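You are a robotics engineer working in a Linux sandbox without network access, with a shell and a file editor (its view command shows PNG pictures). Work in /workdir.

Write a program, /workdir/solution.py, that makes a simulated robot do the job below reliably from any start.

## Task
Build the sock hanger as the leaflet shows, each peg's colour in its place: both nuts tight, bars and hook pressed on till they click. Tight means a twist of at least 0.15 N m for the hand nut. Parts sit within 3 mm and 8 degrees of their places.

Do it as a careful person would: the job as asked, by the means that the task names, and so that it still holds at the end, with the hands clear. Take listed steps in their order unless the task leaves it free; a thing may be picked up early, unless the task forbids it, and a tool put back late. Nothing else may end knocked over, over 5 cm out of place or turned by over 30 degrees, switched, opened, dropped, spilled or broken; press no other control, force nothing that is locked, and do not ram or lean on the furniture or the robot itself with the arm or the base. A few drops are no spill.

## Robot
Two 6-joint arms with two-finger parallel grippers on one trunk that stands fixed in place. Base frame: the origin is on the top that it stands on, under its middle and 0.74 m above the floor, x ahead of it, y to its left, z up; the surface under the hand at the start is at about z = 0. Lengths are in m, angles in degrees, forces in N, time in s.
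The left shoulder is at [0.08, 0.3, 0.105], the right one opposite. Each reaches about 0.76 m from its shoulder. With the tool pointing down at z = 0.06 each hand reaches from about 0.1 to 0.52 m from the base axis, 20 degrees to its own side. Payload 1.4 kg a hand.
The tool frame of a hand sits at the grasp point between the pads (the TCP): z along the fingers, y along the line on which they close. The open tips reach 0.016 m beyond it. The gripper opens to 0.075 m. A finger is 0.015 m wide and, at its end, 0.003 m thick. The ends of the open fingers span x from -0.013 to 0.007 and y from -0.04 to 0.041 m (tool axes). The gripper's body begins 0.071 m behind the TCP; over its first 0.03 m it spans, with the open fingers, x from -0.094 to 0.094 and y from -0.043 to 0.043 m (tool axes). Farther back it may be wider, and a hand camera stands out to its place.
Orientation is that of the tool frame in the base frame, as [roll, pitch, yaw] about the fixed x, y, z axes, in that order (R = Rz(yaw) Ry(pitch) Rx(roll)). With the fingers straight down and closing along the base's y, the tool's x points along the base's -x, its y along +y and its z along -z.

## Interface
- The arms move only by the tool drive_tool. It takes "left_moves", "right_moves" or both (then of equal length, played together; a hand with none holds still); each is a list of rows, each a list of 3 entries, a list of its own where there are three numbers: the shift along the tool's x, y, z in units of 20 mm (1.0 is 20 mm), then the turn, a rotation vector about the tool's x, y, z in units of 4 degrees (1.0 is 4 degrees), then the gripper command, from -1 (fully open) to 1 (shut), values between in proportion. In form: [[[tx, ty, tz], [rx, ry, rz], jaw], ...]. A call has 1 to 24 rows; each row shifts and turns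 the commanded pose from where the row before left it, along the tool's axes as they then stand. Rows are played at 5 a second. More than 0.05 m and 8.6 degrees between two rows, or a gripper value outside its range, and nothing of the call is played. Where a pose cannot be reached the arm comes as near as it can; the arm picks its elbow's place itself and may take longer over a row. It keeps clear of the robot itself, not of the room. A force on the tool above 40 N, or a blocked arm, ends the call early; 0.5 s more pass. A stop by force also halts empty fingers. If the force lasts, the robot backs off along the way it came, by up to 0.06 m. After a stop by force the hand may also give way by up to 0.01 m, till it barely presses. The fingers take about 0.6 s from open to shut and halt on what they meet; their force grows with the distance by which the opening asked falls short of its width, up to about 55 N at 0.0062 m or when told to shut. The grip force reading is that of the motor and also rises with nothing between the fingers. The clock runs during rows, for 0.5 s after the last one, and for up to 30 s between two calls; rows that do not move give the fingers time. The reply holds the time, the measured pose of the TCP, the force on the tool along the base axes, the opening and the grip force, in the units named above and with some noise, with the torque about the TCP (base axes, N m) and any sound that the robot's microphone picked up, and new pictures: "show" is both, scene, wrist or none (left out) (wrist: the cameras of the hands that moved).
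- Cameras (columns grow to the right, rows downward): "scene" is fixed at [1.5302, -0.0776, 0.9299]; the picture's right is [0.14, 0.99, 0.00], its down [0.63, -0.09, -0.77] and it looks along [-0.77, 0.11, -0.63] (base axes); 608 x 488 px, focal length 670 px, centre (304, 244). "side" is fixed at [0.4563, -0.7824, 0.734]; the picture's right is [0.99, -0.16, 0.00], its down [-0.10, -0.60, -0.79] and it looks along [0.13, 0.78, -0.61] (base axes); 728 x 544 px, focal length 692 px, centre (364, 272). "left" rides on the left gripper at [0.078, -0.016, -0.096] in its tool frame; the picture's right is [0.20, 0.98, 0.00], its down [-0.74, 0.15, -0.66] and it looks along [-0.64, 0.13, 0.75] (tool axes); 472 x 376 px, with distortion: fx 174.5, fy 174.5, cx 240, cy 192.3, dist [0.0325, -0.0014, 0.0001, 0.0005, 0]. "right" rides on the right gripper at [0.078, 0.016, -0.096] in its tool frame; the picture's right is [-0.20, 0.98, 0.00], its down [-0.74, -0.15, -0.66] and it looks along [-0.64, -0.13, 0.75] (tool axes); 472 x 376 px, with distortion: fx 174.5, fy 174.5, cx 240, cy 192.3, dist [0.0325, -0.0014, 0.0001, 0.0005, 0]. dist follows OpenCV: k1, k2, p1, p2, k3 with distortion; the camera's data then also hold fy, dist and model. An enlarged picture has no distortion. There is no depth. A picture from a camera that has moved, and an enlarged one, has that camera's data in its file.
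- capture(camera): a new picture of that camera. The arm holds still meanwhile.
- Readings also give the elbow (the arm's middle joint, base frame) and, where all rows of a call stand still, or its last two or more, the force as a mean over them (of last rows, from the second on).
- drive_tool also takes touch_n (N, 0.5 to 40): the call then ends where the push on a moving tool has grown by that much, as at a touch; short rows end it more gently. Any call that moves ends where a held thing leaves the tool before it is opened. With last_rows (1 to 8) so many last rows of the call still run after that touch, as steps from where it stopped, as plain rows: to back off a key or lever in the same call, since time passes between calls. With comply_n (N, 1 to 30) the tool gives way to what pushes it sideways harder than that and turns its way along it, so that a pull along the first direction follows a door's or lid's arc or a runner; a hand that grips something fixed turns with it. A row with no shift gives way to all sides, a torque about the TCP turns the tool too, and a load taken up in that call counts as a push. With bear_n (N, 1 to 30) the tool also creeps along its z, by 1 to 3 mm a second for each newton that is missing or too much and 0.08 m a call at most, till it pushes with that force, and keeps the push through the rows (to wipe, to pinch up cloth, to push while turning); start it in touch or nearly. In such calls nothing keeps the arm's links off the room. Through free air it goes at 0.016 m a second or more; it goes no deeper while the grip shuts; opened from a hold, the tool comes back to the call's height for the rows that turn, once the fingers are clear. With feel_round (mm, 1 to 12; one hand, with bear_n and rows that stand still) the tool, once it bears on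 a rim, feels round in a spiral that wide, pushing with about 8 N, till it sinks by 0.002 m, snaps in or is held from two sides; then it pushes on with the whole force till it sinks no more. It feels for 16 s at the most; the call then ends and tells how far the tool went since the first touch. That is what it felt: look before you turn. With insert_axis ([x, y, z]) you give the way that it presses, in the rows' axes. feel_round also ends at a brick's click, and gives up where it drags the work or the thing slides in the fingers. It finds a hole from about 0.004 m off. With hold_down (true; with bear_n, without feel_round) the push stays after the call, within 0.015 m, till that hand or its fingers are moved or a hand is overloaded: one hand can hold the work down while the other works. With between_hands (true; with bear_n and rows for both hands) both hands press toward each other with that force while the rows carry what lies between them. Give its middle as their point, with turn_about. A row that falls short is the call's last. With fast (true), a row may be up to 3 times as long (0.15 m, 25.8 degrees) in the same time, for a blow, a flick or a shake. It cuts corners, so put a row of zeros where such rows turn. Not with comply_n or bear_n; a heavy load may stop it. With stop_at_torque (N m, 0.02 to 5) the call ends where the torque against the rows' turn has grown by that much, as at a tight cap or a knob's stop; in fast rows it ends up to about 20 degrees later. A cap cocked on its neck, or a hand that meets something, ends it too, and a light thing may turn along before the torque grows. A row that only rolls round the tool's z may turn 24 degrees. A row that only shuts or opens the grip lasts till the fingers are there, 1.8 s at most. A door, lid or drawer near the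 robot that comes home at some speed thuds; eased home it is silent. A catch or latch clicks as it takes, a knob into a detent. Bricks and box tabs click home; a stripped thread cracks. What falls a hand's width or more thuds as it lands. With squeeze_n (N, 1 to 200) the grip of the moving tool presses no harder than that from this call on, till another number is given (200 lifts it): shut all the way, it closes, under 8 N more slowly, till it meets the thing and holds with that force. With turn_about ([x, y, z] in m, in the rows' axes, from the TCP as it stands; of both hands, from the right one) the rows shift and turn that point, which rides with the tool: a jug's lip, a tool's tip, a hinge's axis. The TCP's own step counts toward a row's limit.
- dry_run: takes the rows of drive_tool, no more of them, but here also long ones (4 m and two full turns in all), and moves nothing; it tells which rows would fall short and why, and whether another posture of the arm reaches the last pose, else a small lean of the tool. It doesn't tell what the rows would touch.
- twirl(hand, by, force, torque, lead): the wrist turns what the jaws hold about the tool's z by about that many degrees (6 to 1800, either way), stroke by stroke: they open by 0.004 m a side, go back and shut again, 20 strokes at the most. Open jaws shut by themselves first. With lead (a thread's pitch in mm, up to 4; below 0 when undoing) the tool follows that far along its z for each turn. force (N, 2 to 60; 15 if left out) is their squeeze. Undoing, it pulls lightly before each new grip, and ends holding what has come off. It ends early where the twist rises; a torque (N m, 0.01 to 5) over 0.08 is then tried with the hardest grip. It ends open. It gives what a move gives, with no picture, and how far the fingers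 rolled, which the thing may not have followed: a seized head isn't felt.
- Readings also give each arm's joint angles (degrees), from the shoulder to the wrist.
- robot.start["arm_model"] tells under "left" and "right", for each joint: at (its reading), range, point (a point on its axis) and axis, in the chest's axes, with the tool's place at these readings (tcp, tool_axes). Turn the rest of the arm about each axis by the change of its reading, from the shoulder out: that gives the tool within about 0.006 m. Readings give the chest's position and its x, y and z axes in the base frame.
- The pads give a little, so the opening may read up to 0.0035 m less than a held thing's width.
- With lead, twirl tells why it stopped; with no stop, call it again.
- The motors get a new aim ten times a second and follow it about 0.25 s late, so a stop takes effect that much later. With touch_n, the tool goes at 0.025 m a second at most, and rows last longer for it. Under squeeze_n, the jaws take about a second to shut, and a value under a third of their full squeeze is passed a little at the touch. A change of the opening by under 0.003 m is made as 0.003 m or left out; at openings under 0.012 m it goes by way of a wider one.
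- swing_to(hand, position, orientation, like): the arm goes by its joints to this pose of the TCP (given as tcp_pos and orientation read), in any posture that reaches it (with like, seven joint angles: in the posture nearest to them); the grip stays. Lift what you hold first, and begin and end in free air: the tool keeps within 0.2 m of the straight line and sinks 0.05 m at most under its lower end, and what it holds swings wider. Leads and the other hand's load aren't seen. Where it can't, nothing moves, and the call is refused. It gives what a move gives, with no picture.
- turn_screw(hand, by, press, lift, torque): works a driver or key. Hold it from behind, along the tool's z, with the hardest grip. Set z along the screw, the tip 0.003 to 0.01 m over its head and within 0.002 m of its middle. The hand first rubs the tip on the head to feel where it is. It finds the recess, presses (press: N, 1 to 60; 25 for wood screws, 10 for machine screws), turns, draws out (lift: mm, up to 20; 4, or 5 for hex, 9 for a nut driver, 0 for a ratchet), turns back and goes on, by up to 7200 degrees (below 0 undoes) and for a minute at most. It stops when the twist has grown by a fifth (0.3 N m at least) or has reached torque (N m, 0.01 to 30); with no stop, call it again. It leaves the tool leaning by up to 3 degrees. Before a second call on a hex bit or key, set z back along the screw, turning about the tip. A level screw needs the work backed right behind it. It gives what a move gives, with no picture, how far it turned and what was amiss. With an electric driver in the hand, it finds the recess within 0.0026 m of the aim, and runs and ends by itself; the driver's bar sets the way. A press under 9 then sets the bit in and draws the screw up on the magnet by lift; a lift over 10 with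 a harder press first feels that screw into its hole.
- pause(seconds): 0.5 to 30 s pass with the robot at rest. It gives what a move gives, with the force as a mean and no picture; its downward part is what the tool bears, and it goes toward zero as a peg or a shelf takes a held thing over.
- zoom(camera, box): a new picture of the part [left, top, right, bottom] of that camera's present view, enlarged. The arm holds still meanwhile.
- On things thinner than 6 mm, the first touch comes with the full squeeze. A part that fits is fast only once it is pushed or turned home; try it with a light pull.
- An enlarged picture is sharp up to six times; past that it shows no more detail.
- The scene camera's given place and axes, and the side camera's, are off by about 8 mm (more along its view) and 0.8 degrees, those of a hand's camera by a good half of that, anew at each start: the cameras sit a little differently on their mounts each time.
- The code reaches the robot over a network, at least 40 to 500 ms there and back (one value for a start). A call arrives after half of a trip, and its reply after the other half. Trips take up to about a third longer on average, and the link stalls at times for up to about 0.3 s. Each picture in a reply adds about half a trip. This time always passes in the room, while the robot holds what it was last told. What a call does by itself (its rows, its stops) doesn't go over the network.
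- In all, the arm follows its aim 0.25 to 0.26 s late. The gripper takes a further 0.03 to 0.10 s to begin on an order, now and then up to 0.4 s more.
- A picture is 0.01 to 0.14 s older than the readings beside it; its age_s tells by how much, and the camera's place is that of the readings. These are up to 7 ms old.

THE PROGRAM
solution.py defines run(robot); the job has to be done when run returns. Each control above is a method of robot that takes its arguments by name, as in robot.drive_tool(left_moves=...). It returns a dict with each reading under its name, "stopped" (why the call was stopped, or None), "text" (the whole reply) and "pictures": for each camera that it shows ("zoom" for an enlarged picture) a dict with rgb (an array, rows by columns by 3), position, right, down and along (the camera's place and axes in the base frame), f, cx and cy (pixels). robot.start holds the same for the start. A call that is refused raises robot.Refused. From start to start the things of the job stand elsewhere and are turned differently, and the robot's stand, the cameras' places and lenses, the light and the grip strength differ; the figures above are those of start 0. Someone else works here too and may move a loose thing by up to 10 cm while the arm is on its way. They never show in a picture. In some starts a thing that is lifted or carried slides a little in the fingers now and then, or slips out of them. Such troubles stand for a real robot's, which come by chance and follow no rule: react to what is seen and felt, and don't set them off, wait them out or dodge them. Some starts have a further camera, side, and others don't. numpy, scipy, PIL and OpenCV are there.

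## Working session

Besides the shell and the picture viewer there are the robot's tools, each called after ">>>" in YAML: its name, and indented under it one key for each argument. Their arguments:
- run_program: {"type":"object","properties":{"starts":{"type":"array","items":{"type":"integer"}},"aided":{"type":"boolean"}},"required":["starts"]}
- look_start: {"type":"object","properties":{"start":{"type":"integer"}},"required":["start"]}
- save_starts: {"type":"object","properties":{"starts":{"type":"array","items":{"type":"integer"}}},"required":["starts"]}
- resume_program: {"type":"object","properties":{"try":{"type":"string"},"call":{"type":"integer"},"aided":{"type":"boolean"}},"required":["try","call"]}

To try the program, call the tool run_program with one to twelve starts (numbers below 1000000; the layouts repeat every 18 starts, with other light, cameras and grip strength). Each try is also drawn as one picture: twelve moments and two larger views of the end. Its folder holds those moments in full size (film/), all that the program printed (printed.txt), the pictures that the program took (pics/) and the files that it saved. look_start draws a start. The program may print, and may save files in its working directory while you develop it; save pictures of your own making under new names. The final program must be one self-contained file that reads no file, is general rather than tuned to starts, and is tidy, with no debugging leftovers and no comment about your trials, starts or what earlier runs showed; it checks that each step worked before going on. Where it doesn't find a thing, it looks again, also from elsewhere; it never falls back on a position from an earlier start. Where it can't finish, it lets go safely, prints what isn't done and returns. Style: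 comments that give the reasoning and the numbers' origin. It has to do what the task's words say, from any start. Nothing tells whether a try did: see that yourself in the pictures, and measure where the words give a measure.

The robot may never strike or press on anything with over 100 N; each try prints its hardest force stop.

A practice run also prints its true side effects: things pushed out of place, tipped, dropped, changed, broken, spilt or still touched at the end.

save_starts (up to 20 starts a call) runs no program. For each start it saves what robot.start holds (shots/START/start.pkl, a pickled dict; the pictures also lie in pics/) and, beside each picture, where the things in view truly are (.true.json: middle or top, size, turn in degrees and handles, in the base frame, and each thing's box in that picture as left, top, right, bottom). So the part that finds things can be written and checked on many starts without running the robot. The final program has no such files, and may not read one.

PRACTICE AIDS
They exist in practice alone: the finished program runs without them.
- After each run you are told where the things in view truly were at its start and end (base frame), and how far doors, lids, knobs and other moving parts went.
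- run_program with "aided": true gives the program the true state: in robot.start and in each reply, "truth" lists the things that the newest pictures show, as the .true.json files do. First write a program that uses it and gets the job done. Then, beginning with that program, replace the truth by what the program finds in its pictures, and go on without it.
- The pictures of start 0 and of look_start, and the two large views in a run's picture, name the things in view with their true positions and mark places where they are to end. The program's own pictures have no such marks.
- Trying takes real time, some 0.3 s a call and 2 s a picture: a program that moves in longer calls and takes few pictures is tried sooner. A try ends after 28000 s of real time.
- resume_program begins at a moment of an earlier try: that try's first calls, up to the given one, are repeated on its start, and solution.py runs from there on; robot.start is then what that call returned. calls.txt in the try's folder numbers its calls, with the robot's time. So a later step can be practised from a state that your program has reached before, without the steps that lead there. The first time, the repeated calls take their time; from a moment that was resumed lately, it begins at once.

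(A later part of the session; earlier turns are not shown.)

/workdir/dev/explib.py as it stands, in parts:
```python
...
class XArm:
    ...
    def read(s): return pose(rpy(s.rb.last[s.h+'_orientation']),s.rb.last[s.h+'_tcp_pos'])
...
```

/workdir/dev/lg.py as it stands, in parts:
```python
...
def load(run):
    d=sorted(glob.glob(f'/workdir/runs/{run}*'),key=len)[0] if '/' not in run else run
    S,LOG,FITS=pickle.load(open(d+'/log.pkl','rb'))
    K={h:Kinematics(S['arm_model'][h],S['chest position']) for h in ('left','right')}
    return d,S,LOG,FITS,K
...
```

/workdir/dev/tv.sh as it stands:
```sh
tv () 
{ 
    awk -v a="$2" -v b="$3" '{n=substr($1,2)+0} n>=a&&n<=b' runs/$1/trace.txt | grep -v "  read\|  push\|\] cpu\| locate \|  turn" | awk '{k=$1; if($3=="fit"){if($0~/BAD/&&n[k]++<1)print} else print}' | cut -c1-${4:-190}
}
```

>>> run_program:
  starts: [0,6,7,9,10,16,1,2,5,8,11,12]

```text
start 0: the program ran to its end; ended at 615 s after 472 calls; force stops 0; side effects: none; picture: runs/057_start0/film.png
truly, at the start (base frame, m): hanging peg middle [0.387, 0.187, 0.055], turned 135.0 degrees; hanging peg middle [0.29, 0.089, 0.055], turned 135.0 degrees; hanging peg middle [0.324, 0.185, 0.055], turned 135.0 degrees; hanging peg middle [0.42, 0.219, 0.055], turned 135.0 degrees; hanging peg middle [0.322, 0.122, 0.055], turned 135.0 degrees; hanging peg middle [0.356, 0.218, 0.055], turned 135.0 degrees; hanging peg middle [0.259, 0.12, 0.055], turned 135.0 degrees; hanging peg middle [0.355, 0.154, 0.055], turned 135.0 degrees; hanging peg middle [0.389, 0.25, 0.055], turned 135.0 degrees; hanging peg middle [0.291, 0.153, 0.055], turned 135.0 degrees; hanger post middle [0.318, 0.269, 0.038], turned -135.0 degrees; cross bar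 middle [0.761, -0.252, 0.027], turned 135.0 degrees; cross bar middle [0.732, -0.223, 0.027], turned 135.0 degrees; cross bar middle [0.703, -0.194, 0.027], turned 135.0 degrees; cross bar middle [0.674, -0.165, 0.027], turned 135.0 degrees; hand nut middle [0.608, 0.042, 0.019], turned 135.0 degrees
truly, at the end (base frame, m): hanging peg middle [0.388, 0.187, 0.055], turned 135.0 degrees; hanging peg middle [0.291, 0.089, 0.055], turned 135.0 degrees; hanging peg middle [0.325, 0.185, 0.055], turned 135.0 degrees; hanging peg middle [0.421, 0.219, 0.055], turned 135.0 degrees; hanging peg middle [0.323, 0.122, 0.055], turned 135.0 degrees; hanging peg middle [0.357, 0.218, 0.055], turned 135.0 degrees; hanging peg middle [0.26, 0.12, 0.055], turned 135.0 degrees; hanging peg middle [0.356, 0.154, 0.055], turned 135.0 degrees; hanging peg middle [0.39, 0.25, 0.055], turned 135.0 degrees; hanging peg middle [0.292, 0.153, 0.055], turned 135.0 degrees; hanger post middle [0.318, 0.269, 0.038], turned -135.0 degrees; cross bar middle [0.613, -0.102, 0.096], turned 135.0 degrees; cross bar middle [0.574, -0.063, 0.096], turned 135.0 degrees; cross bar middle [0.461, 0.05, 0.096], turned 135.0 degrees; cross bar middle [0.422, 0.089, 0.096], turned -45.0 degrees; hand nut middle [0.608, 0.042, 0.019], turned 135.0 degrees
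Trying again, as the right arm would not move (it found no way there; nothing moved).
Trying again, as the bar was let fall.
Trying again, as the bar is not where it was left.
Trying again, as the bar was let fall.
Trying again, as out of the right arm's reach.
Trying again, as the bar slipped from the fingers.
[471 615s] summary 6 troubles

start 6: the program ran to its end; ended at 1038 s after 594 calls; force stops 0; side effects: none; picture: runs/057_start6/film.png
truly, at the start (base frame, m): hanging peg middle [0.387, 0.187, 0.055], turned 135.0 degrees; hanging peg middle [0.29, 0.089, 0.055], turned 135.0 degrees; hanging peg middle [0.324, 0.185, 0.055], turned 135.0 degrees; hanging peg middle [0.42, 0.219, 0.055], turned 135.0 degrees; hanging peg middle [0.322, 0.122, 0.055], turned 135.0 degrees; hanging peg middle [0.356, 0.218, 0.055], turned 135.0 degrees; hanging peg middle [0.259, 0.12, 0.055], turned 135.0 degrees; hanging peg middle [0.355, 0.154, 0.055], turned 135.0 degrees; hanging peg middle [0.389, 0.25, 0.055], turned 135.0 degrees; hanging peg middle [0.291, 0.153, 0.055], turned 135.0 degrees; hanger post middle [0.318, 0.269, 0.038], turned -135.0 degrees; cross bar middle [0.761, -0.252, 0.027], turned 135.0 degrees; cross bar middle [0.732, -0.223, 0.027], turned 135.0 degrees; cross bar middle [0.703, -0.194, 0.027], turned 135.0 degrees; cross bar middle [0.674, -0.165, 0.027], turned 135.0 degrees; hand nut middle [0.608, 0.042, 0.019], turned 135.0 degrees
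truly, at the end (base frame, m): hanging peg middle [0.388, 0.187, 0.055], turned 135.0 degrees; hanging peg middle [0.29, 0.089, 0.055], turned 135.0 degrees; hanging peg middle [0.324, 0.185, 0.055], turned 135.0 degrees; hanging peg middle [0.42, 0.219, 0.055], turned 135.0 degrees; hanging peg middle [0.323, 0.122, 0.055], turned 135.0 degrees; hanging peg middle [0.357, 0.218, 0.055], turned 135.0 degrees; hanging peg middle [0.259, 0.12, 0.055], turned 135.0 degrees; hanging peg middle [0.355, 0.154, 0.055], turned 135.0 degrees; hanging peg middle [0.389, 0.25, 0.055], turned 135.0 degrees; hanging peg middle [0.292, 0.153, 0.055], turned 135.0 degrees; hanger post middle [0.318, 0.269, 0.038], turned -135.0 degrees; cross bar middle [0.611, -0.102, 0.096], turned -45.0 degrees; cross bar middle [0.573, -0.063, 0.096], turned -45.0 degrees; cross bar middle [0.46, 0.05, 0.096], turned 135.0 degrees; cross bar middle [0.421, 0.089, 0.096], turned 135.0 degrees; hand nut middle [0.608, 0.042, 0.019], turned 135.0 degrees
Trying again, as the bar was let fall.
Trying again, as the bar is not where it was left.
Trying again, as the bar was let fall.
Trying again, as no free way for the right arm.
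Trying again, as there is no place to leave the bar.
Trying again, as no free way for the right arm.
Trying again, as there is no place to leave the bar.
Trying again, as no free way for the right arm.
Trying again, as there is no place to leave the bar.
[594 1038s] summary 9 troubles

start 7: the program ran to its end; ended at 510 s after 428 calls; force stops 0; side effects: none; picture: runs/057_start7/film.png
truly, at the start (base frame, m): hanging peg middle [0.387, 0.187, 0.055], turned 135.0 degrees; hanging peg middle [0.29, 0.089, 0.055], turned 135.0 degrees; hanging peg middle [0.324, 0.185, 0.055], turned 135.0 degrees; hanging peg middle [0.42, 0.219, 0.055], turned 135.0 degrees; hanging peg middle [0.322, 0.122, 0.055], turned 135.0 degrees; hanging peg middle [0.356, 0.218, 0.055], turned 135.0 degrees; hanging peg middle [0.259, 0.12, 0.055], turned 135.0 degrees; hanging peg middle [0.355, 0.154, 0.055], turned 135.0 degrees; hanging peg middle [0.389, 0.25, 0.055], turned 135.0 degrees; hanging peg middle [0.291, 0.153, 0.055], turned 135.0 degrees; hanger post middle [0.318, 0.269, 0.038], turned -135.0 degrees; cross bar middle [0.761, -0.252, 0.027], turned 135.0 degrees; cross bar middle [0.732, -0.223, 0.027], turned 135.0 degrees; cross bar middle [0.703, -0.194, 0.027], turned 135.0 degrees; cross bar middle [0.674, -0.165, 0.027], turned 135.0 degrees; hand nut middle [0.608, 0.042, 0.019], turned 135.0 degrees
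truly, at the end (base frame, m): hanging peg middle [0.387, 0.187, 0.055], turned 135.0 degrees; hanging peg middle [0.29, 0.089, 0.055], turned 135.0 degrees; hanging peg middle [0.324, 0.185, 0.055], turned 135.0 degrees; hanging peg middle [0.42, 0.219, 0.055], turned 135.0 degrees; hanging peg middle [0.322, 0.122, 0.055], turned 135.0 degrees; hanging peg middle [0.356, 0.218, 0.055], turned 135.0 degrees; hanging peg middle [0.259, 0.12, 0.055], turned 135.0 degrees; hanging peg middle [0.355, 0.154, 0.055], turned 135.0 degrees; hanging peg middle [0.389, 0.25, 0.055], turned 135.0 degrees; hanging peg middle [0.291, 0.153, 0.055], turned 135.0 degrees; hanger post middle [0.318, 0.269, 0.038], turned -135.0 degrees; cross bar middle [0.611, -0.103, 0.096], turned 135.0 degrees; cross bar middle [0.573, -0.064, 0.096], turned 135.0 degrees; cross bar middle [0.46, 0.049, 0.096], turned 135.0 degrees; cross bar middle [0.42, 0.088, 0.096], turned 134.0 degrees; hand nut middle [0.608, 0.042, 0.019], turned 135.0 degrees
Trying again, as the bar is not where it was left.
Trying again, as the bar was let fall.
Trying again, as the bar was let fall.
[428 510s] summary 3 troubles

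start 9: the program ran to its end; ended at 769 s after 461 calls; force stops 0; side effects: none; picture: runs/057_start9/film.png
truly, at the start (base frame, m): hanging peg middle [0.388, 0.187, 0.055], turned 135.0 degrees; hanging peg middle [0.29, 0.089, 0.055], turned 135.0 degrees; hanging peg middle [0.324, 0.186, 0.055], turned 135.0 degrees; hanging peg middle [0.42, 0.219, 0.055], turned 135.0 degrees; hanging peg middle [0.323, 0.122, 0.055], turned 135.0 degrees; hanging peg middle [0.357, 0.218, 0.055], turned 135.0 degrees; hanging peg middle [0.259, 0.121, 0.055], turned 135.0 degrees; hanging peg middle [0.355, 0.154, 0.055], turned 135.0 degrees; hanging peg middle [0.389, 0.251, 0.055], turned 135.0 degrees; hanging peg middle [0.292, 0.153, 0.055], turned 135.0 degrees; hanger post middle [0.319, 0.269, 0.038], turned -135.0 degrees; cross bar middle [0.761, -0.252, 0.027], turned 135.0 degrees; cross bar middle [0.732, -0.223, 0.027], turned 135.0 degrees; cross bar middle [0.703, -0.194, 0.027], turned 135.0 degrees; cross bar middle [0.674, -0.165, 0.027], turned 135.0 degrees; hand nut middle [0.608, 0.043, 0.019], turned 135.0 degrees
truly, at the end (base frame, m): hanging peg middle [0.388, 0.187, 0.055], turned 135.0 degrees; hanging peg middle [0.29, 0.09, 0.055], turned 135.0 degrees; hanging peg middle [0.324, 0.186, 0.055], turned 135.0 degrees; hanging peg middle [0.421, 0.22, 0.055], turned 135.0 degrees; hanging peg middle [0.323, 0.122, 0.055], turned 135.0 degrees; hanging peg middle [0.357, 0.218, 0.055], turned 135.0 degrees; hanging peg middle [0.259, 0.121, 0.055], turned 135.0 degrees; hanging peg middle [0.355, 0.155, 0.055], turned 135.0 degrees; hanging peg middle [0.389, 0.251, 0.055], turned 135.0 degrees; hanging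 peg middle [0.292, 0.153, 0.055], turned 135.0 degrees; hanger post middle [0.319, 0.269, 0.038], turned -135.0 degrees; cross bar middle [0.611, -0.103, 0.096], turned 135.0 degrees; cross bar middle [0.573, -0.064, 0.096], turned 135.0 degrees; cross bar middle [0.46, 0.05, 0.096], turned 134.0 degrees; cross bar middle [0.421, 0.089, 0.096], turned 135.0 degrees; hand nut middle [0.608, 0.043, 0.019], turned 135.0 degrees
Trying again, as the bar is not where it was left.
Trying again, as the bar was let fall.
Trying again, as the bar was let fall.
[461 767s] summary 3 troubles

start 10: the program ran to its end; ended at 384 s after 309 calls; force stops 0; side effects: none; picture: runs/057_start10/film.png
truly, at the start (base frame, m): hanging peg middle [0.387, 0.187, 0.055], turned 135.0 degrees; hanging peg middle [0.29, 0.089, 0.055], turned 135.0 degrees; hanging peg middle [0.324, 0.185, 0.055], turned 135.0 degrees; hanging peg middle [0.42, 0.219, 0.055], turned 135.0 degrees; hanging peg middle [0.323, 0.121, 0.055], turned 135.0 degrees; hanging peg middle [0.356, 0.218, 0.055], turned 135.0 degrees; hanging peg middle [0.259, 0.12, 0.055], turned 135.0 degrees; hanging peg middle [0.355, 0.154, 0.055], turned 135.0 degrees; hanging peg middle [0.389, 0.25, 0.055], turned 135.0 degrees; hanging peg middle [0.292, 0.152, 0.055], turned 135.0 degrees; hanger post middle [0.318, 0.269, 0.038], turned -135.0 degrees; cross bar middle [0.761, -0.252, 0.027], turned 135.0 degrees; cross bar middle [0.732, -0.223, 0.027], turned 135.0 degrees; cross bar middle [0.703, -0.194, 0.027], turned 135.0 degrees; cross bar middle [0.674, -0.165, 0.027], turned 135.0 degrees; hand nut middle [0.608, 0.042, 0.019], turned 135.0 degrees
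truly, at the end (base frame, m): hanging peg middle [0.388, 0.186, 0.055], turned 135.0 degrees; hanging peg middle [0.29, 0.089, 0.055], turned 135.0 degrees; hanging peg middle [0.324, 0.185, 0.055], turned 135.0 degrees; hanging peg middle [0.42, 0.219, 0.055], turned 135.0 degrees; hanging peg middle [0.323, 0.121, 0.055], turned 135.0 degrees; hanging peg middle [0.356, 0.217, 0.055], turned 135.0 degrees; hanging peg middle [0.259, 0.12, 0.055], turned 135.0 degrees; hanging peg middle [0.355, 0.154, 0.055], turned 135.0 degrees; hanging peg middle [0.389, 0.251, 0.055], turned 135.0 degrees; hanging peg middle [0.292, 0.152, 0.055], turned 135.0 degrees; hanger post middle [0.318, 0.268, 0.038], turned -135.0 degrees; cross bar middle [0.784, -0.278, 0.012], turned 127.0 degrees; cross bar middle [0.574, -0.064, 0.096], turned 135.0 degrees; cross bar middle [0.46, 0.049, 0.096], turned 135.0 degrees; cross bar middle [0.421, 0.088, 0.096], turned -44.0 degrees; hand nut middle [0.608, 0.042, 0.019], turned 135.0 degrees
Trying again, as the bar was let fall.
Trying again, as the bar was let fall.
Trying again, as the bar was let fall.
[309 382s] "solution.py", line 2969, in run
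    try: fn(rb)
         ~~^^^^
  File "solution.py", line 3108, in main
    else: stages(c,None,'loose')
          ~~~~~~^^^^^^^^^^^^^^^^
  File "solution.py", line 3051, in stages
    if n not in skip: t=time.process_time(); f(); checkpoint(c,n); say('cpu',round(time.process_time()-t))
                                             ~^^
  File "solution.py", line 2771, in put_bars
    self.bars = [self.bring(self.named('bar', self.tray), stations(self.spine, places(x, 0, 0), TENON_HEIGHT, [3]))
                 ~~~~~~~~~~^^^^^^^^^^^^^^^^^^^^^^^^^^^^^^^^^^^^^^^^^^^^^^^^^^^^^^^^^^^^^^^^^^^^^^^^^^^^^^^^^^^^^^^^
  File "solution.py", line 3090, in bring
    return _bring(self,parts,ends)
  File "solution.py", line 2515, in bring
    raise Trouble(f'neither arm can take the {parts[0]} to its place')
<run_path>.Trouble: neither arm can take the bar to its place

start 16: the program ran to its end; ended at 702 s after 544 calls; force stops 0; side effects: none; picture: runs/057_start16/film.png
truly, at the start (base frame, m): hanging peg middle [0.387, 0.187, 0.055], turned 135.0 degrees; hanging peg middle [0.29, 0.089, 0.055], turned 135.0 degrees; hanging peg middle [0.324, 0.185, 0.055], turned 135.0 degrees; hanging peg middle [0.42, 0.219, 0.055], turned 135.0 degrees; hanging peg middle [0.322, 0.122, 0.055], turned 135.0 degrees; hanging peg middle [0.356, 0.218, 0.055], turned 135.0 degrees; hanging peg middle [0.259, 0.12, 0.055], turned 135.0 degrees; hanging peg middle [0.355, 0.154, 0.055], turned 135.0 degrees; hanging peg middle [0.389, 0.25, 0.055], turned 135.0 degrees; hanging peg middle [0.291, 0.153, 0.055], turned 135.0 degrees; hanger post middle [0.318, 0.269, 0.038], turned -135.0 degrees; cross bar middle [0.761, -0.252, 0.027], turned 135.0 degrees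; cross bar middle [0.732, -0.223, 0.027], turned 135.0 degrees; cross bar middle [0.703, -0.194, 0.027], turned 135.0 degrees; cross bar middle [0.674, -0.165, 0.027], turned 135.0 degrees; hand nut middle [0.608, 0.042, 0.019], turned 135.0 degrees
truly, at the end (base frame, m): hanging peg middle [0.387, 0.187, 0.055], turned 135.0 degrees; hanging peg middle [0.29, 0.089, 0.055], turned 135.0 degrees; hanging peg middle [0.324, 0.185, 0.055], turned 135.0 degrees; hanging peg middle [0.42, 0.219, 0.055], turned 135.0 degrees; hanging peg middle [0.322, 0.122, 0.055], turned 135.0 degrees; hanging peg middle [0.356, 0.218, 0.055], turned 135.0 degrees; hanging peg middle [0.259, 0.12, 0.055], turned 135.0 degrees; hanging peg middle [0.355, 0.154, 0.055], turned 135.0 degrees; hanging peg middle [0.389, 0.25, 0.055], turned 135.0 degrees; hanging peg middle [0.291, 0.153, 0.055], turned 135.0 degrees; hanger post middle [0.318, 0.269, 0.038], turned -135.0 degrees; cross bar middle [0.611, -0.103, 0.096], turned 135.0 degrees; cross bar middle [0.573, -0.064, 0.096], turned 135.0 degrees; cross bar middle [0.46, 0.049, 0.096], turned 137.0 degrees; cross bar middle [0.421, 0.088, 0.096], turned 135.0 degrees; hand nut middle [0.608, 0.042, 0.019], turned 135.0 degrees
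Trying again, as the leaflet slipped from the fingers.
Trying again, as the nut is not where it was.
Trying again, as the bar was let fall.
Trying again, as the bar was let fall.
Trying again, as the bar was let fall.
Trying again, as the jaws did not close on the bar.
[544 702s] summary 6 troubles

start 1: the program ran to its end; ended at 477 s after 337 calls; force stops 0; side effects: none; picture: runs/057_start1/film.png
truly, at the start (base frame, m): hanging peg middle [0.387, 0.187, 0.055], turned 135.0 degrees; hanging peg middle [0.29, 0.089, 0.055], turned 135.0 degrees; hanging peg middle [0.324, 0.185, 0.055], turned 135.0 degrees; hanging peg middle [0.42, 0.219, 0.055], turned 135.0 degrees; hanging peg middle [0.322, 0.122, 0.055], turned 135.0 degrees; hanging peg middle [0.356, 0.218, 0.055], turned 135.0 degrees; hanging peg middle [0.259, 0.12, 0.055], turned 135.0 degrees; hanging peg middle [0.355, 0.154, 0.055], turned 135.0 degrees; hanging peg middle [0.389, 0.25, 0.055], turned 135.0 degrees; hanging peg middle [0.291, 0.153, 0.055], turned 135.0 degrees; hanger post middle [0.318, 0.269, 0.038], turned -135.0 degrees; cross bar middle [0.761, -0.252, 0.027], turned 135.0 degrees; cross bar middle [0.732, -0.223, 0.027], turned 135.0 degrees; cross bar middle [0.703, -0.194, 0.027], turned 135.0 degrees; cross bar middle [0.674, -0.165, 0.027], turned 135.0 degrees; hand nut middle [0.608, 0.042, 0.019], turned 135.0 degrees
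truly, at the end (base frame, m): hanging peg middle [0.388, 0.187, 0.055], turned 135.0 degrees; hanging peg middle [0.29, 0.089, 0.055], turned 135.0 degrees; hanging peg middle [0.324, 0.185, 0.055], turned 135.0 degrees; hanging peg middle [0.42, 0.219, 0.055], turned 135.0 degrees; hanging peg middle [0.322, 0.122, 0.055], turned 135.0 degrees; hanging peg middle [0.356, 0.218, 0.055], turned 135.0 degrees; hanging peg middle [0.259, 0.12, 0.055], turned 135.0 degrees; hanging peg middle [0.355, 0.154, 0.055], turned 135.0 degrees; hanging peg middle [0.389, 0.25, 0.055], turned 135.0 degrees; hanging peg middle [0.291, 0.153, 0.055], turned 135.0 degrees; hanger post middle [0.318, 0.269, 0.038], turned -135.0 degrees; cross bar middle [0.611, -0.103, 0.096], turned 135.0 degrees; cross bar middle [0.573, -0.064, 0.096], turned 135.0 degrees; cross bar middle [0.46, 0.05, 0.096], turned 133.0 degrees; cross bar middle [0.421, 0.089, 0.096], turned 135.0 degrees; hand nut middle [0.608, 0.042, 0.019], turned 135.0 degrees
Trying again, as the bar was let fall.
Trying again, as the bar was let fall.
Trying again, as the bar was let fall.
[337 476s] summary 3 troubles

start 2: the program ran to its end; ended at 493 s after 357 calls; force stops 0; side effects: none; picture: runs/057_start2/film.png
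truly, at the start (base frame, m): hanging peg middle [0.387, 0.187, 0.055], turned 135.0 degrees; hanging peg middle [0.29, 0.089, 0.055], turned 135.0 degrees; hanging peg middle [0.324, 0.185, 0.055], turned 135.0 degrees; hanging peg middle [0.42, 0.219, 0.055], turned 135.0 degrees; hanging peg middle [0.322, 0.122, 0.055], turned 135.0 degrees; hanging peg middle [0.356, 0.218, 0.055], turned 135.0 degrees; hanging peg middle [0.259, 0.12, 0.055], turned 135.0 degrees; hanging peg middle [0.355, 0.154, 0.055], turned 135.0 degrees; hanging peg middle [0.389, 0.25, 0.055], turned 135.0 degrees; hanging peg middle [0.291, 0.153, 0.055], turned 135.0 degrees; hanger post middle [0.318, 0.269, 0.038], turned -135.0 degrees; cross bar middle [0.761, -0.252, 0.027], turned 135.0 degrees; cross bar middle [0.732, -0.223, 0.027], turned 135.0 degrees; cross bar middle [0.703, -0.194, 0.027], turned 135.0 degrees; cross bar middle [0.674, -0.165, 0.027], turned 135.0 degrees; hand nut middle [0.608, 0.042, 0.019], turned 135.0 degrees
truly, at the end (base frame, m): hanging peg middle [0.388, 0.186, 0.055], turned 135.0 degrees; hanging peg middle [0.29, 0.089, 0.055], turned 135.0 degrees; hanging peg middle [0.324, 0.185, 0.055], turned 135.0 degrees; hanging peg middle [0.42, 0.219, 0.055], turned 135.0 degrees; hanging peg middle [0.323, 0.121, 0.055], turned 135.0 degrees; hanging peg middle [0.357, 0.218, 0.055], turned 135.0 degrees; hanging peg middle [0.259, 0.12, 0.055], turned 135.0 degrees; hanging peg middle [0.355, 0.154, 0.055], turned 135.0 degrees; hanging peg middle [0.389, 0.25, 0.055], turned 135.0 degrees; hanging peg middle [0.292, 0.153, 0.055], turned 135.0 degrees; hanger post middle [0.318, 0.269, 0.038], turned -135.0 degrees; cross bar middle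 [0.801, -0.293, 0.007], turned -44.0 degrees; cross bar middle [0.573, -0.064, 0.096], turned 135.0 degrees; cross bar middle [0.46, 0.049, 0.096], turned 135.0 degrees; cross bar middle [0.421, 0.088, 0.096], turned 135.0 degrees; hand nut middle [0.608, 0.042, 0.019], turned 135.0 degrees
Trying again, as the bar was let fall.
Trying again, as the bar was let fall.
[357 485s] "solution.py", line 2969, in run
    try: fn(rb)
         ~~^^^^
  File "solution.py", line 3108, in main
    else: stages(c,None,'loose')
          ~~~~~~^^^^^^^^^^^^^^^^
  File "solution.py", line 3051, in stages
    if n not in skip: t=time.process_time(); f(); checkpoint(c,n); say('cpu',round(time.process_time()-t))
                                             ~^^
  File "solution.py", line 2771, in put_bars
    self.bars = [self.bring(self.named('bar', self.tray), stations(self.spine, places(x, 0, 0), TENON_HEIGHT, [3]))
                 ~~~~~~~~~~^^^^^^^^^^^^^^^^^^^^^^^^^^^^^^^^^^^^^^^^^^^^^^^^^^^^^^^^^^^^^^^^^^^^^^^^^^^^^^^^^^^^^^^^
  File "solution.py", line 3090, in bring
    return _bring(self,parts,ends)
  File "solution.py", line 2515, in bring
    raise Trouble(f'neither arm can take the {parts[0]} to its place')
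<run_path>.Trouble: neither arm can take the bar to its place

start 5: the program ran to its end; ended at 380 s after 296 calls; force stops 0; side effects: none; picture: runs/057_start5/film.png
truly, at the start (base frame, m): hanging peg middle [0.387, 0.187, 0.055], turned 135.0 degrees; hanging peg middle [0.29, 0.089, 0.055], turned 135.0 degrees; hanging peg middle [0.324, 0.185, 0.055], turned 135.0 degrees; hanging peg middle [0.42, 0.219, 0.055], turned 135.0 degrees; hanging peg middle [0.322, 0.122, 0.055], turned 135.0 degrees; hanging peg middle [0.356, 0.218, 0.055], turned 135.0 degrees; hanging peg middle [0.259, 0.12, 0.055], turned 135.0 degrees; hanging peg middle [0.355, 0.154, 0.055], turned 135.0 degrees; hanging peg middle [0.389, 0.25, 0.055], turned 135.0 degrees; hanging peg middle [0.291, 0.153, 0.055], turned 135.0 degrees; hanger post middle [0.318, 0.269, 0.038], turned -135.0 degrees; cross bar middle [0.761, -0.252, 0.027], turned 135.0 degrees; cross bar middle [0.732, -0.223, 0.027], turned 135.0 degrees; cross bar middle [0.703, -0.194, 0.027], turned 135.0 degrees; cross bar middle [0.674, -0.165, 0.027], turned 135.0 degrees; hand nut middle [0.608, 0.042, 0.019], turned 135.0 degrees
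truly, at the end (base frame, m): hanging peg middle [0.387, 0.187, 0.055], turned 135.0 degrees; hanging peg middle [0.289, 0.09, 0.055], turned 135.0 degrees; hanging peg middle [0.324, 0.186, 0.055], turned 135.0 degrees; hanging peg middle [0.42, 0.219, 0.055], turned 135.0 degrees; hanging peg middle [0.322, 0.122, 0.055], turned 135.0 degrees; hanging peg middle [0.356, 0.218, 0.055], turned 135.0 degrees; hanging peg middle [0.258, 0.121, 0.055], turned 135.0 degrees; hanging peg middle [0.355, 0.154, 0.055], turned 135.0 degrees; hanging peg middle [0.389, 0.251, 0.055], turned 135.0 degrees; hanging peg middle [0.291, 0.153, 0.055], turned 135.0 degrees; hanger post middle [0.318, 0.269, 0.038], turned -135.0 degrees; cross bar middle [0.761, -0.252, 0.027], turned 135.0 degrees; cross bar middle [0.74, -0.228, 0.027], turned 137.0 degrees; cross bar middle [0.46, 0.049, 0.096], turned 134.0 degrees; cross bar middle [0.421, 0.088, 0.096], turned -45.0 degrees; hand nut middle [0.608, 0.042, 0.019], turned 135.0 degrees
Trying again, as the right arm would not move (it found no way there; nothing moved).
Trying again, as the bar is not where it was left.
Trying again, as the bar was let fall.
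Trying again, as the bar was let fall.
[295 378s] "solution.py", line 2969, in run
    try: fn(rb)
         ~~^^^^
  File "solution.py", line 3108, in main
    else: stages(c,None,'loose')
          ~~~~~~^^^^^^^^^^^^^^^^
  File "solution.py", line 3051, in stages
    if n not in skip: t=time.process_time(); f(); checkpoint(c,n); say('cpu',round(time.process_time()-t))
                                             ~^^
  File "solution.py", line 2771, in put_bars
    self.bars = [self.bring(self.named('bar', self.tray), stations(self.spine, places(x, 0, 0), TENON_HEIGHT, [3]))
                 ~~~~~~~~~~^^^^^^^^^^^^^^^^^^^^^^^^^^^^^^^^^^^^^^^^^^^^^^^^^^^^^^^^^^^^^^^^^^^^^^^^^^^^^^^^^^^^^^^^
  File "solution.py", line 3090, in bring
    return _bring(self,parts,ends)
  File "solution.py", line 2515, in bring
    raise Trouble(f'neither arm can take the {parts[0]} to its place')
<run_path>.Trouble: neither arm can take the bar to its place

start 8: the program ran to its end; ended at 706 s after 460 calls; force stops 0; side effects: none; picture: runs/057_start8/film.png
truly, at the start (base frame, m): hanging peg middle [0.387, 0.187, 0.055], turned 135.0 degrees; hanging peg middle [0.29, 0.089, 0.055], turned 135.0 degrees; hanging peg middle [0.324, 0.185, 0.055], turned 135.0 degrees; hanging peg middle [0.42, 0.219, 0.055], turned 135.0 degrees; hanging peg middle [0.322, 0.122, 0.055], turned 135.0 degrees; hanging peg middle [0.356, 0.218, 0.055], turned 135.0 degrees; hanging peg middle [0.259, 0.12, 0.055], turned 135.0 degrees; hanging peg middle [0.355, 0.154, 0.055], turned 135.0 degrees; hanging peg middle [0.389, 0.25, 0.055], turned 135.0 degrees; hanging peg middle [0.291, 0.153, 0.055], turned 135.0 degrees; hanger post middle [0.318, 0.269, 0.038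], turned -135.0 degrees; cross bar middle [0.761, -0.252, 0.027], turned 135.0 degrees; cross bar middle [0.732, -0.223, 0.027], turned 135.0 degrees; cross bar middle [0.703, -0.194, 0.027], turned 135.0 degrees; cross bar middle [0.674, -0.165, 0.027], turned 135.0 degrees; hand nut middle [0.608, 0.042, 0.019], turned 135.0 degrees
truly, at the end (base frame, m): hanging peg middle [0.388, 0.186, 0.055], turned 135.0 degrees; hanging peg middle [0.29, 0.089, 0.055], turned 135.0 degrees; hanging peg middle [0.324, 0.185, 0.055], turned 135.0 degrees; hanging peg middle [0.42, 0.219, 0.055], turned 135.0 degrees; hanging peg middle [0.323, 0.121, 0.055], turned 135.0 degrees; hanging peg middle [0.357, 0.217, 0.055], turned 135.0 degrees; hanging peg middle [0.259, 0.12, 0.055], turned 135.0 degrees; hanging peg middle [0.355, 0.154, 0.055], turned 135.0 degrees; hanging peg middle [0.389, 0.25, 0.055], turned 135.0 degrees; hanging peg middle [0.292, 0.152, 0.055], turned 135.0 degrees; hanger post middle [0.318, 0.269, 0.038], turned -135.0 degrees; cross bar middle [0.81, -0.295, 0.007], turned -48.0 degrees; cross bar middle [0.574, -0.064, 0.096], turned 134.0 degrees; cross bar middle [0.46, 0.049, 0.097], turned 135.0 degrees; cross bar middle [0.422, 0.089, 0.096], turned -45.0 degrees; hand nut middle [0.608, 0.042, 0.019], turned 135.0 degrees
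Trying again, as the right arm would not move (it found no way there; nothing moved).
Trying again, as the bar is not where it was left.
Trying again, as the bar is not where it was left.
Trying again, as the bar was let fall.
Trying again, as the bar was let fall.
Trying again, as the jaws did not close on the bar.
[459 700s] "solution.py", line 2969, in run
    try: fn(rb)
         ~~^^^^
  File "solution.py", line 3108, in main
    else: stages(c,None,'loose')
          ~~~~~~^^^^^^^^^^^^^^^^
  File "solution.py", line 3051, in stages
    if n not in skip: t=time.process_time(); f(); checkpoint(c,n); say('cpu',round(time.process_time()-t))
                                             ~^^
  File "solution.py", line 2771, in put_bars
    self.bars = [self.bring(self.named('bar', self.tray), stations(self.spine, places(x, 0, 0), TENON_HEIGHT, [3]))
                 ~~~~~~~~~~^^^^^^^^^^^^^^^^^^^^^^^^^^^^^^^^^^^^^^^^^^^^^^^^^^^^^^^^^^^^^^^^^^^^^^^^^^^^^^^^^^^^^^^^
  File "solution.py", line 3090, in bring
    return _bring(self,parts,ends)
  File "solution.py", line 2515, in bring
    raise Trouble(f'neither arm can take the {parts[0]} to its place')
<run_path>.Trouble: neither arm can take the bar to its place

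start 11: the program ran to its end; ended at 541 s after 397 calls; force stops 0; side effects: none; picture: runs/057_start11/film.png
truly, at the start (base frame, m): hanging peg middle [0.388, 0.187, 0.055], turned 135.0 degrees; hanging peg middle [0.29, 0.089, 0.055], turned 135.0 degrees; hanging peg middle [0.324, 0.185, 0.055], turned 135.0 degrees; hanging peg middle [0.42, 0.219, 0.055], turned 135.0 degrees; hanging peg middle [0.322, 0.122, 0.055], turned 135.0 degrees; hanging peg middle [0.356, 0.218, 0.055], turned 135.0 degrees; hanging peg middle [0.259, 0.12, 0.055], turned 135.0 degrees; hanging peg middle [0.355, 0.154, 0.055], turned 135.0 degrees; hanging peg middle [0.389, 0.25, 0.055], turned 135.0 degrees; hanging peg middle [0.291, 0.153, 0.055], turned 135.0 degrees; hanger post middle [0.318, 0.269, 0.038], turned -135.0 degrees; cross bar middle [0.761, -0.252, 0.027], turned 135.0 degrees; cross bar middle [0.732, -0.223, 0.027], turned 135.0 degrees; cross bar middle [0.703, -0.194, 0.027], turned 135.0 degrees; cross bar middle [0.674, -0.165, 0.027], turned 135.0 degrees; hand nut middle [0.608, 0.042, 0.019], turned 135.0 degrees
truly, at the end (base frame, m): hanging peg middle [0.388, 0.186, 0.055], turned 135.0 degrees; hanging peg middle [0.29, 0.089, 0.055], turned 135.0 degrees; hanging peg middle [0.324, 0.185, 0.055], turned 135.0 degrees; hanging peg middle [0.42, 0.219, 0.055], turned 135.0 degrees; hanging peg middle [0.323, 0.121, 0.055], turned 135.0 degrees; hanging peg middle [0.357, 0.218, 0.055], turned 135.0 degrees; hanging peg middle [0.259, 0.12, 0.055], turned 135.0 degrees; hanging peg middle [0.355, 0.154, 0.055], turned 135.0 degrees; hanging peg middle [0.389, 0.25, 0.055], turned 135.0 degrees; hanging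 peg middle [0.292, 0.153, 0.055], turned 135.0 degrees; hanger post middle [0.318, 0.269, 0.038], turned -135.0 degrees; cross bar middle [0.612, -0.103, 0.096], turned 134.0 degrees; cross bar middle [0.573, -0.064, 0.096], turned 135.0 degrees; cross bar middle [0.46, 0.049, 0.096], turned 131.0 degrees; cross bar middle [0.422, 0.088, 0.096], turned 135.0 degrees; hand nut middle [0.608, 0.042, 0.019], turned 135.0 degrees
Trying again, as the bar was let fall.
Trying again, as the bar was let fall.
Trying again, as the bar was let fall.
[397 540s] summary 3 troubles

start 12: the program ran to its end; ended at 476 s after 390 calls; force stops 0; side effects: none; picture: runs/057_start12/film.png
truly, at the start (base frame, m): hanging peg middle [0.387, 0.187, 0.055], turned 135.0 degrees; hanging peg middle [0.29, 0.089, 0.055], turned 135.0 degrees; hanging peg middle [0.324, 0.185, 0.055], turned 135.0 degrees; hanging peg middle [0.42, 0.219, 0.055], turned 135.0 degrees; hanging peg middle [0.322, 0.122, 0.055], turned 135.0 degrees; hanging peg middle [0.356, 0.218, 0.055], turned 135.0 degrees; hanging peg middle [0.259, 0.12, 0.055], turned 135.0 degrees; hanging peg middle [0.355, 0.154, 0.055], turned 135.0 degrees; hanging peg middle [0.389, 0.25, 0.055], turned 135.0 degrees; hanging peg middle [0.291, 0.153, 0.055], turned 135.0 degrees; hanger post middle [0.318, 0.269, 0.038], turned -135.0 degrees; cross bar middle [0.761, -0.252, 0.027], turned 135.0 degrees; cross bar middle [0.732, -0.223, 0.027], turned 135.0 degrees; cross bar middle [0.703, -0.194, 0.027], turned 135.0 degrees; cross bar middle [0.674, -0.165, 0.027], turned 135.0 degrees; hand nut middle [0.608, 0.042, 0.019], turned 135.0 degrees
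truly, at the end (base frame, m): hanging peg middle [0.388, 0.187, 0.055], turned 135.0 degrees; hanging peg middle [0.29, 0.089, 0.055], turned 135.0 degrees; hanging peg middle [0.324, 0.185, 0.055], turned 135.0 degrees; hanging peg middle [0.42, 0.219, 0.055], turned 135.0 degrees; hanging peg middle [0.322, 0.121, 0.055], turned 135.0 degrees; hanging peg middle [0.356, 0.218, 0.055], turned 135.0 degrees; hanging peg middle [0.259, 0.12, 0.055], turned 135.0 degrees; hanging peg middle [0.355, 0.154, 0.055], turned 135.0 degrees; hanging peg middle [0.389, 0.25, 0.055], turned 135.0 degrees; hanging peg middle [0.291, 0.153, 0.055], turned 135.0 degrees; hanger post middle [0.318, 0.269, 0.038], turned -135.0 degrees; cross bar middle [0.612, -0.102, 0.096], turned 134.0 degrees; cross bar middle [0.573, -0.064, 0.096], turned 135.0 degrees; cross bar middle [0.459, 0.05, 0.096], turned 135.0 degrees; cross bar middle [0.421, 0.089, 0.096], turned 136.0 degrees; hand nut middle [0.608, 0.042, 0.019], turned 135.0 degrees
Trying again, as the bar was let fall.
Trying again, as the bar was let fall.
[390 476s] summary 2 troubles
```

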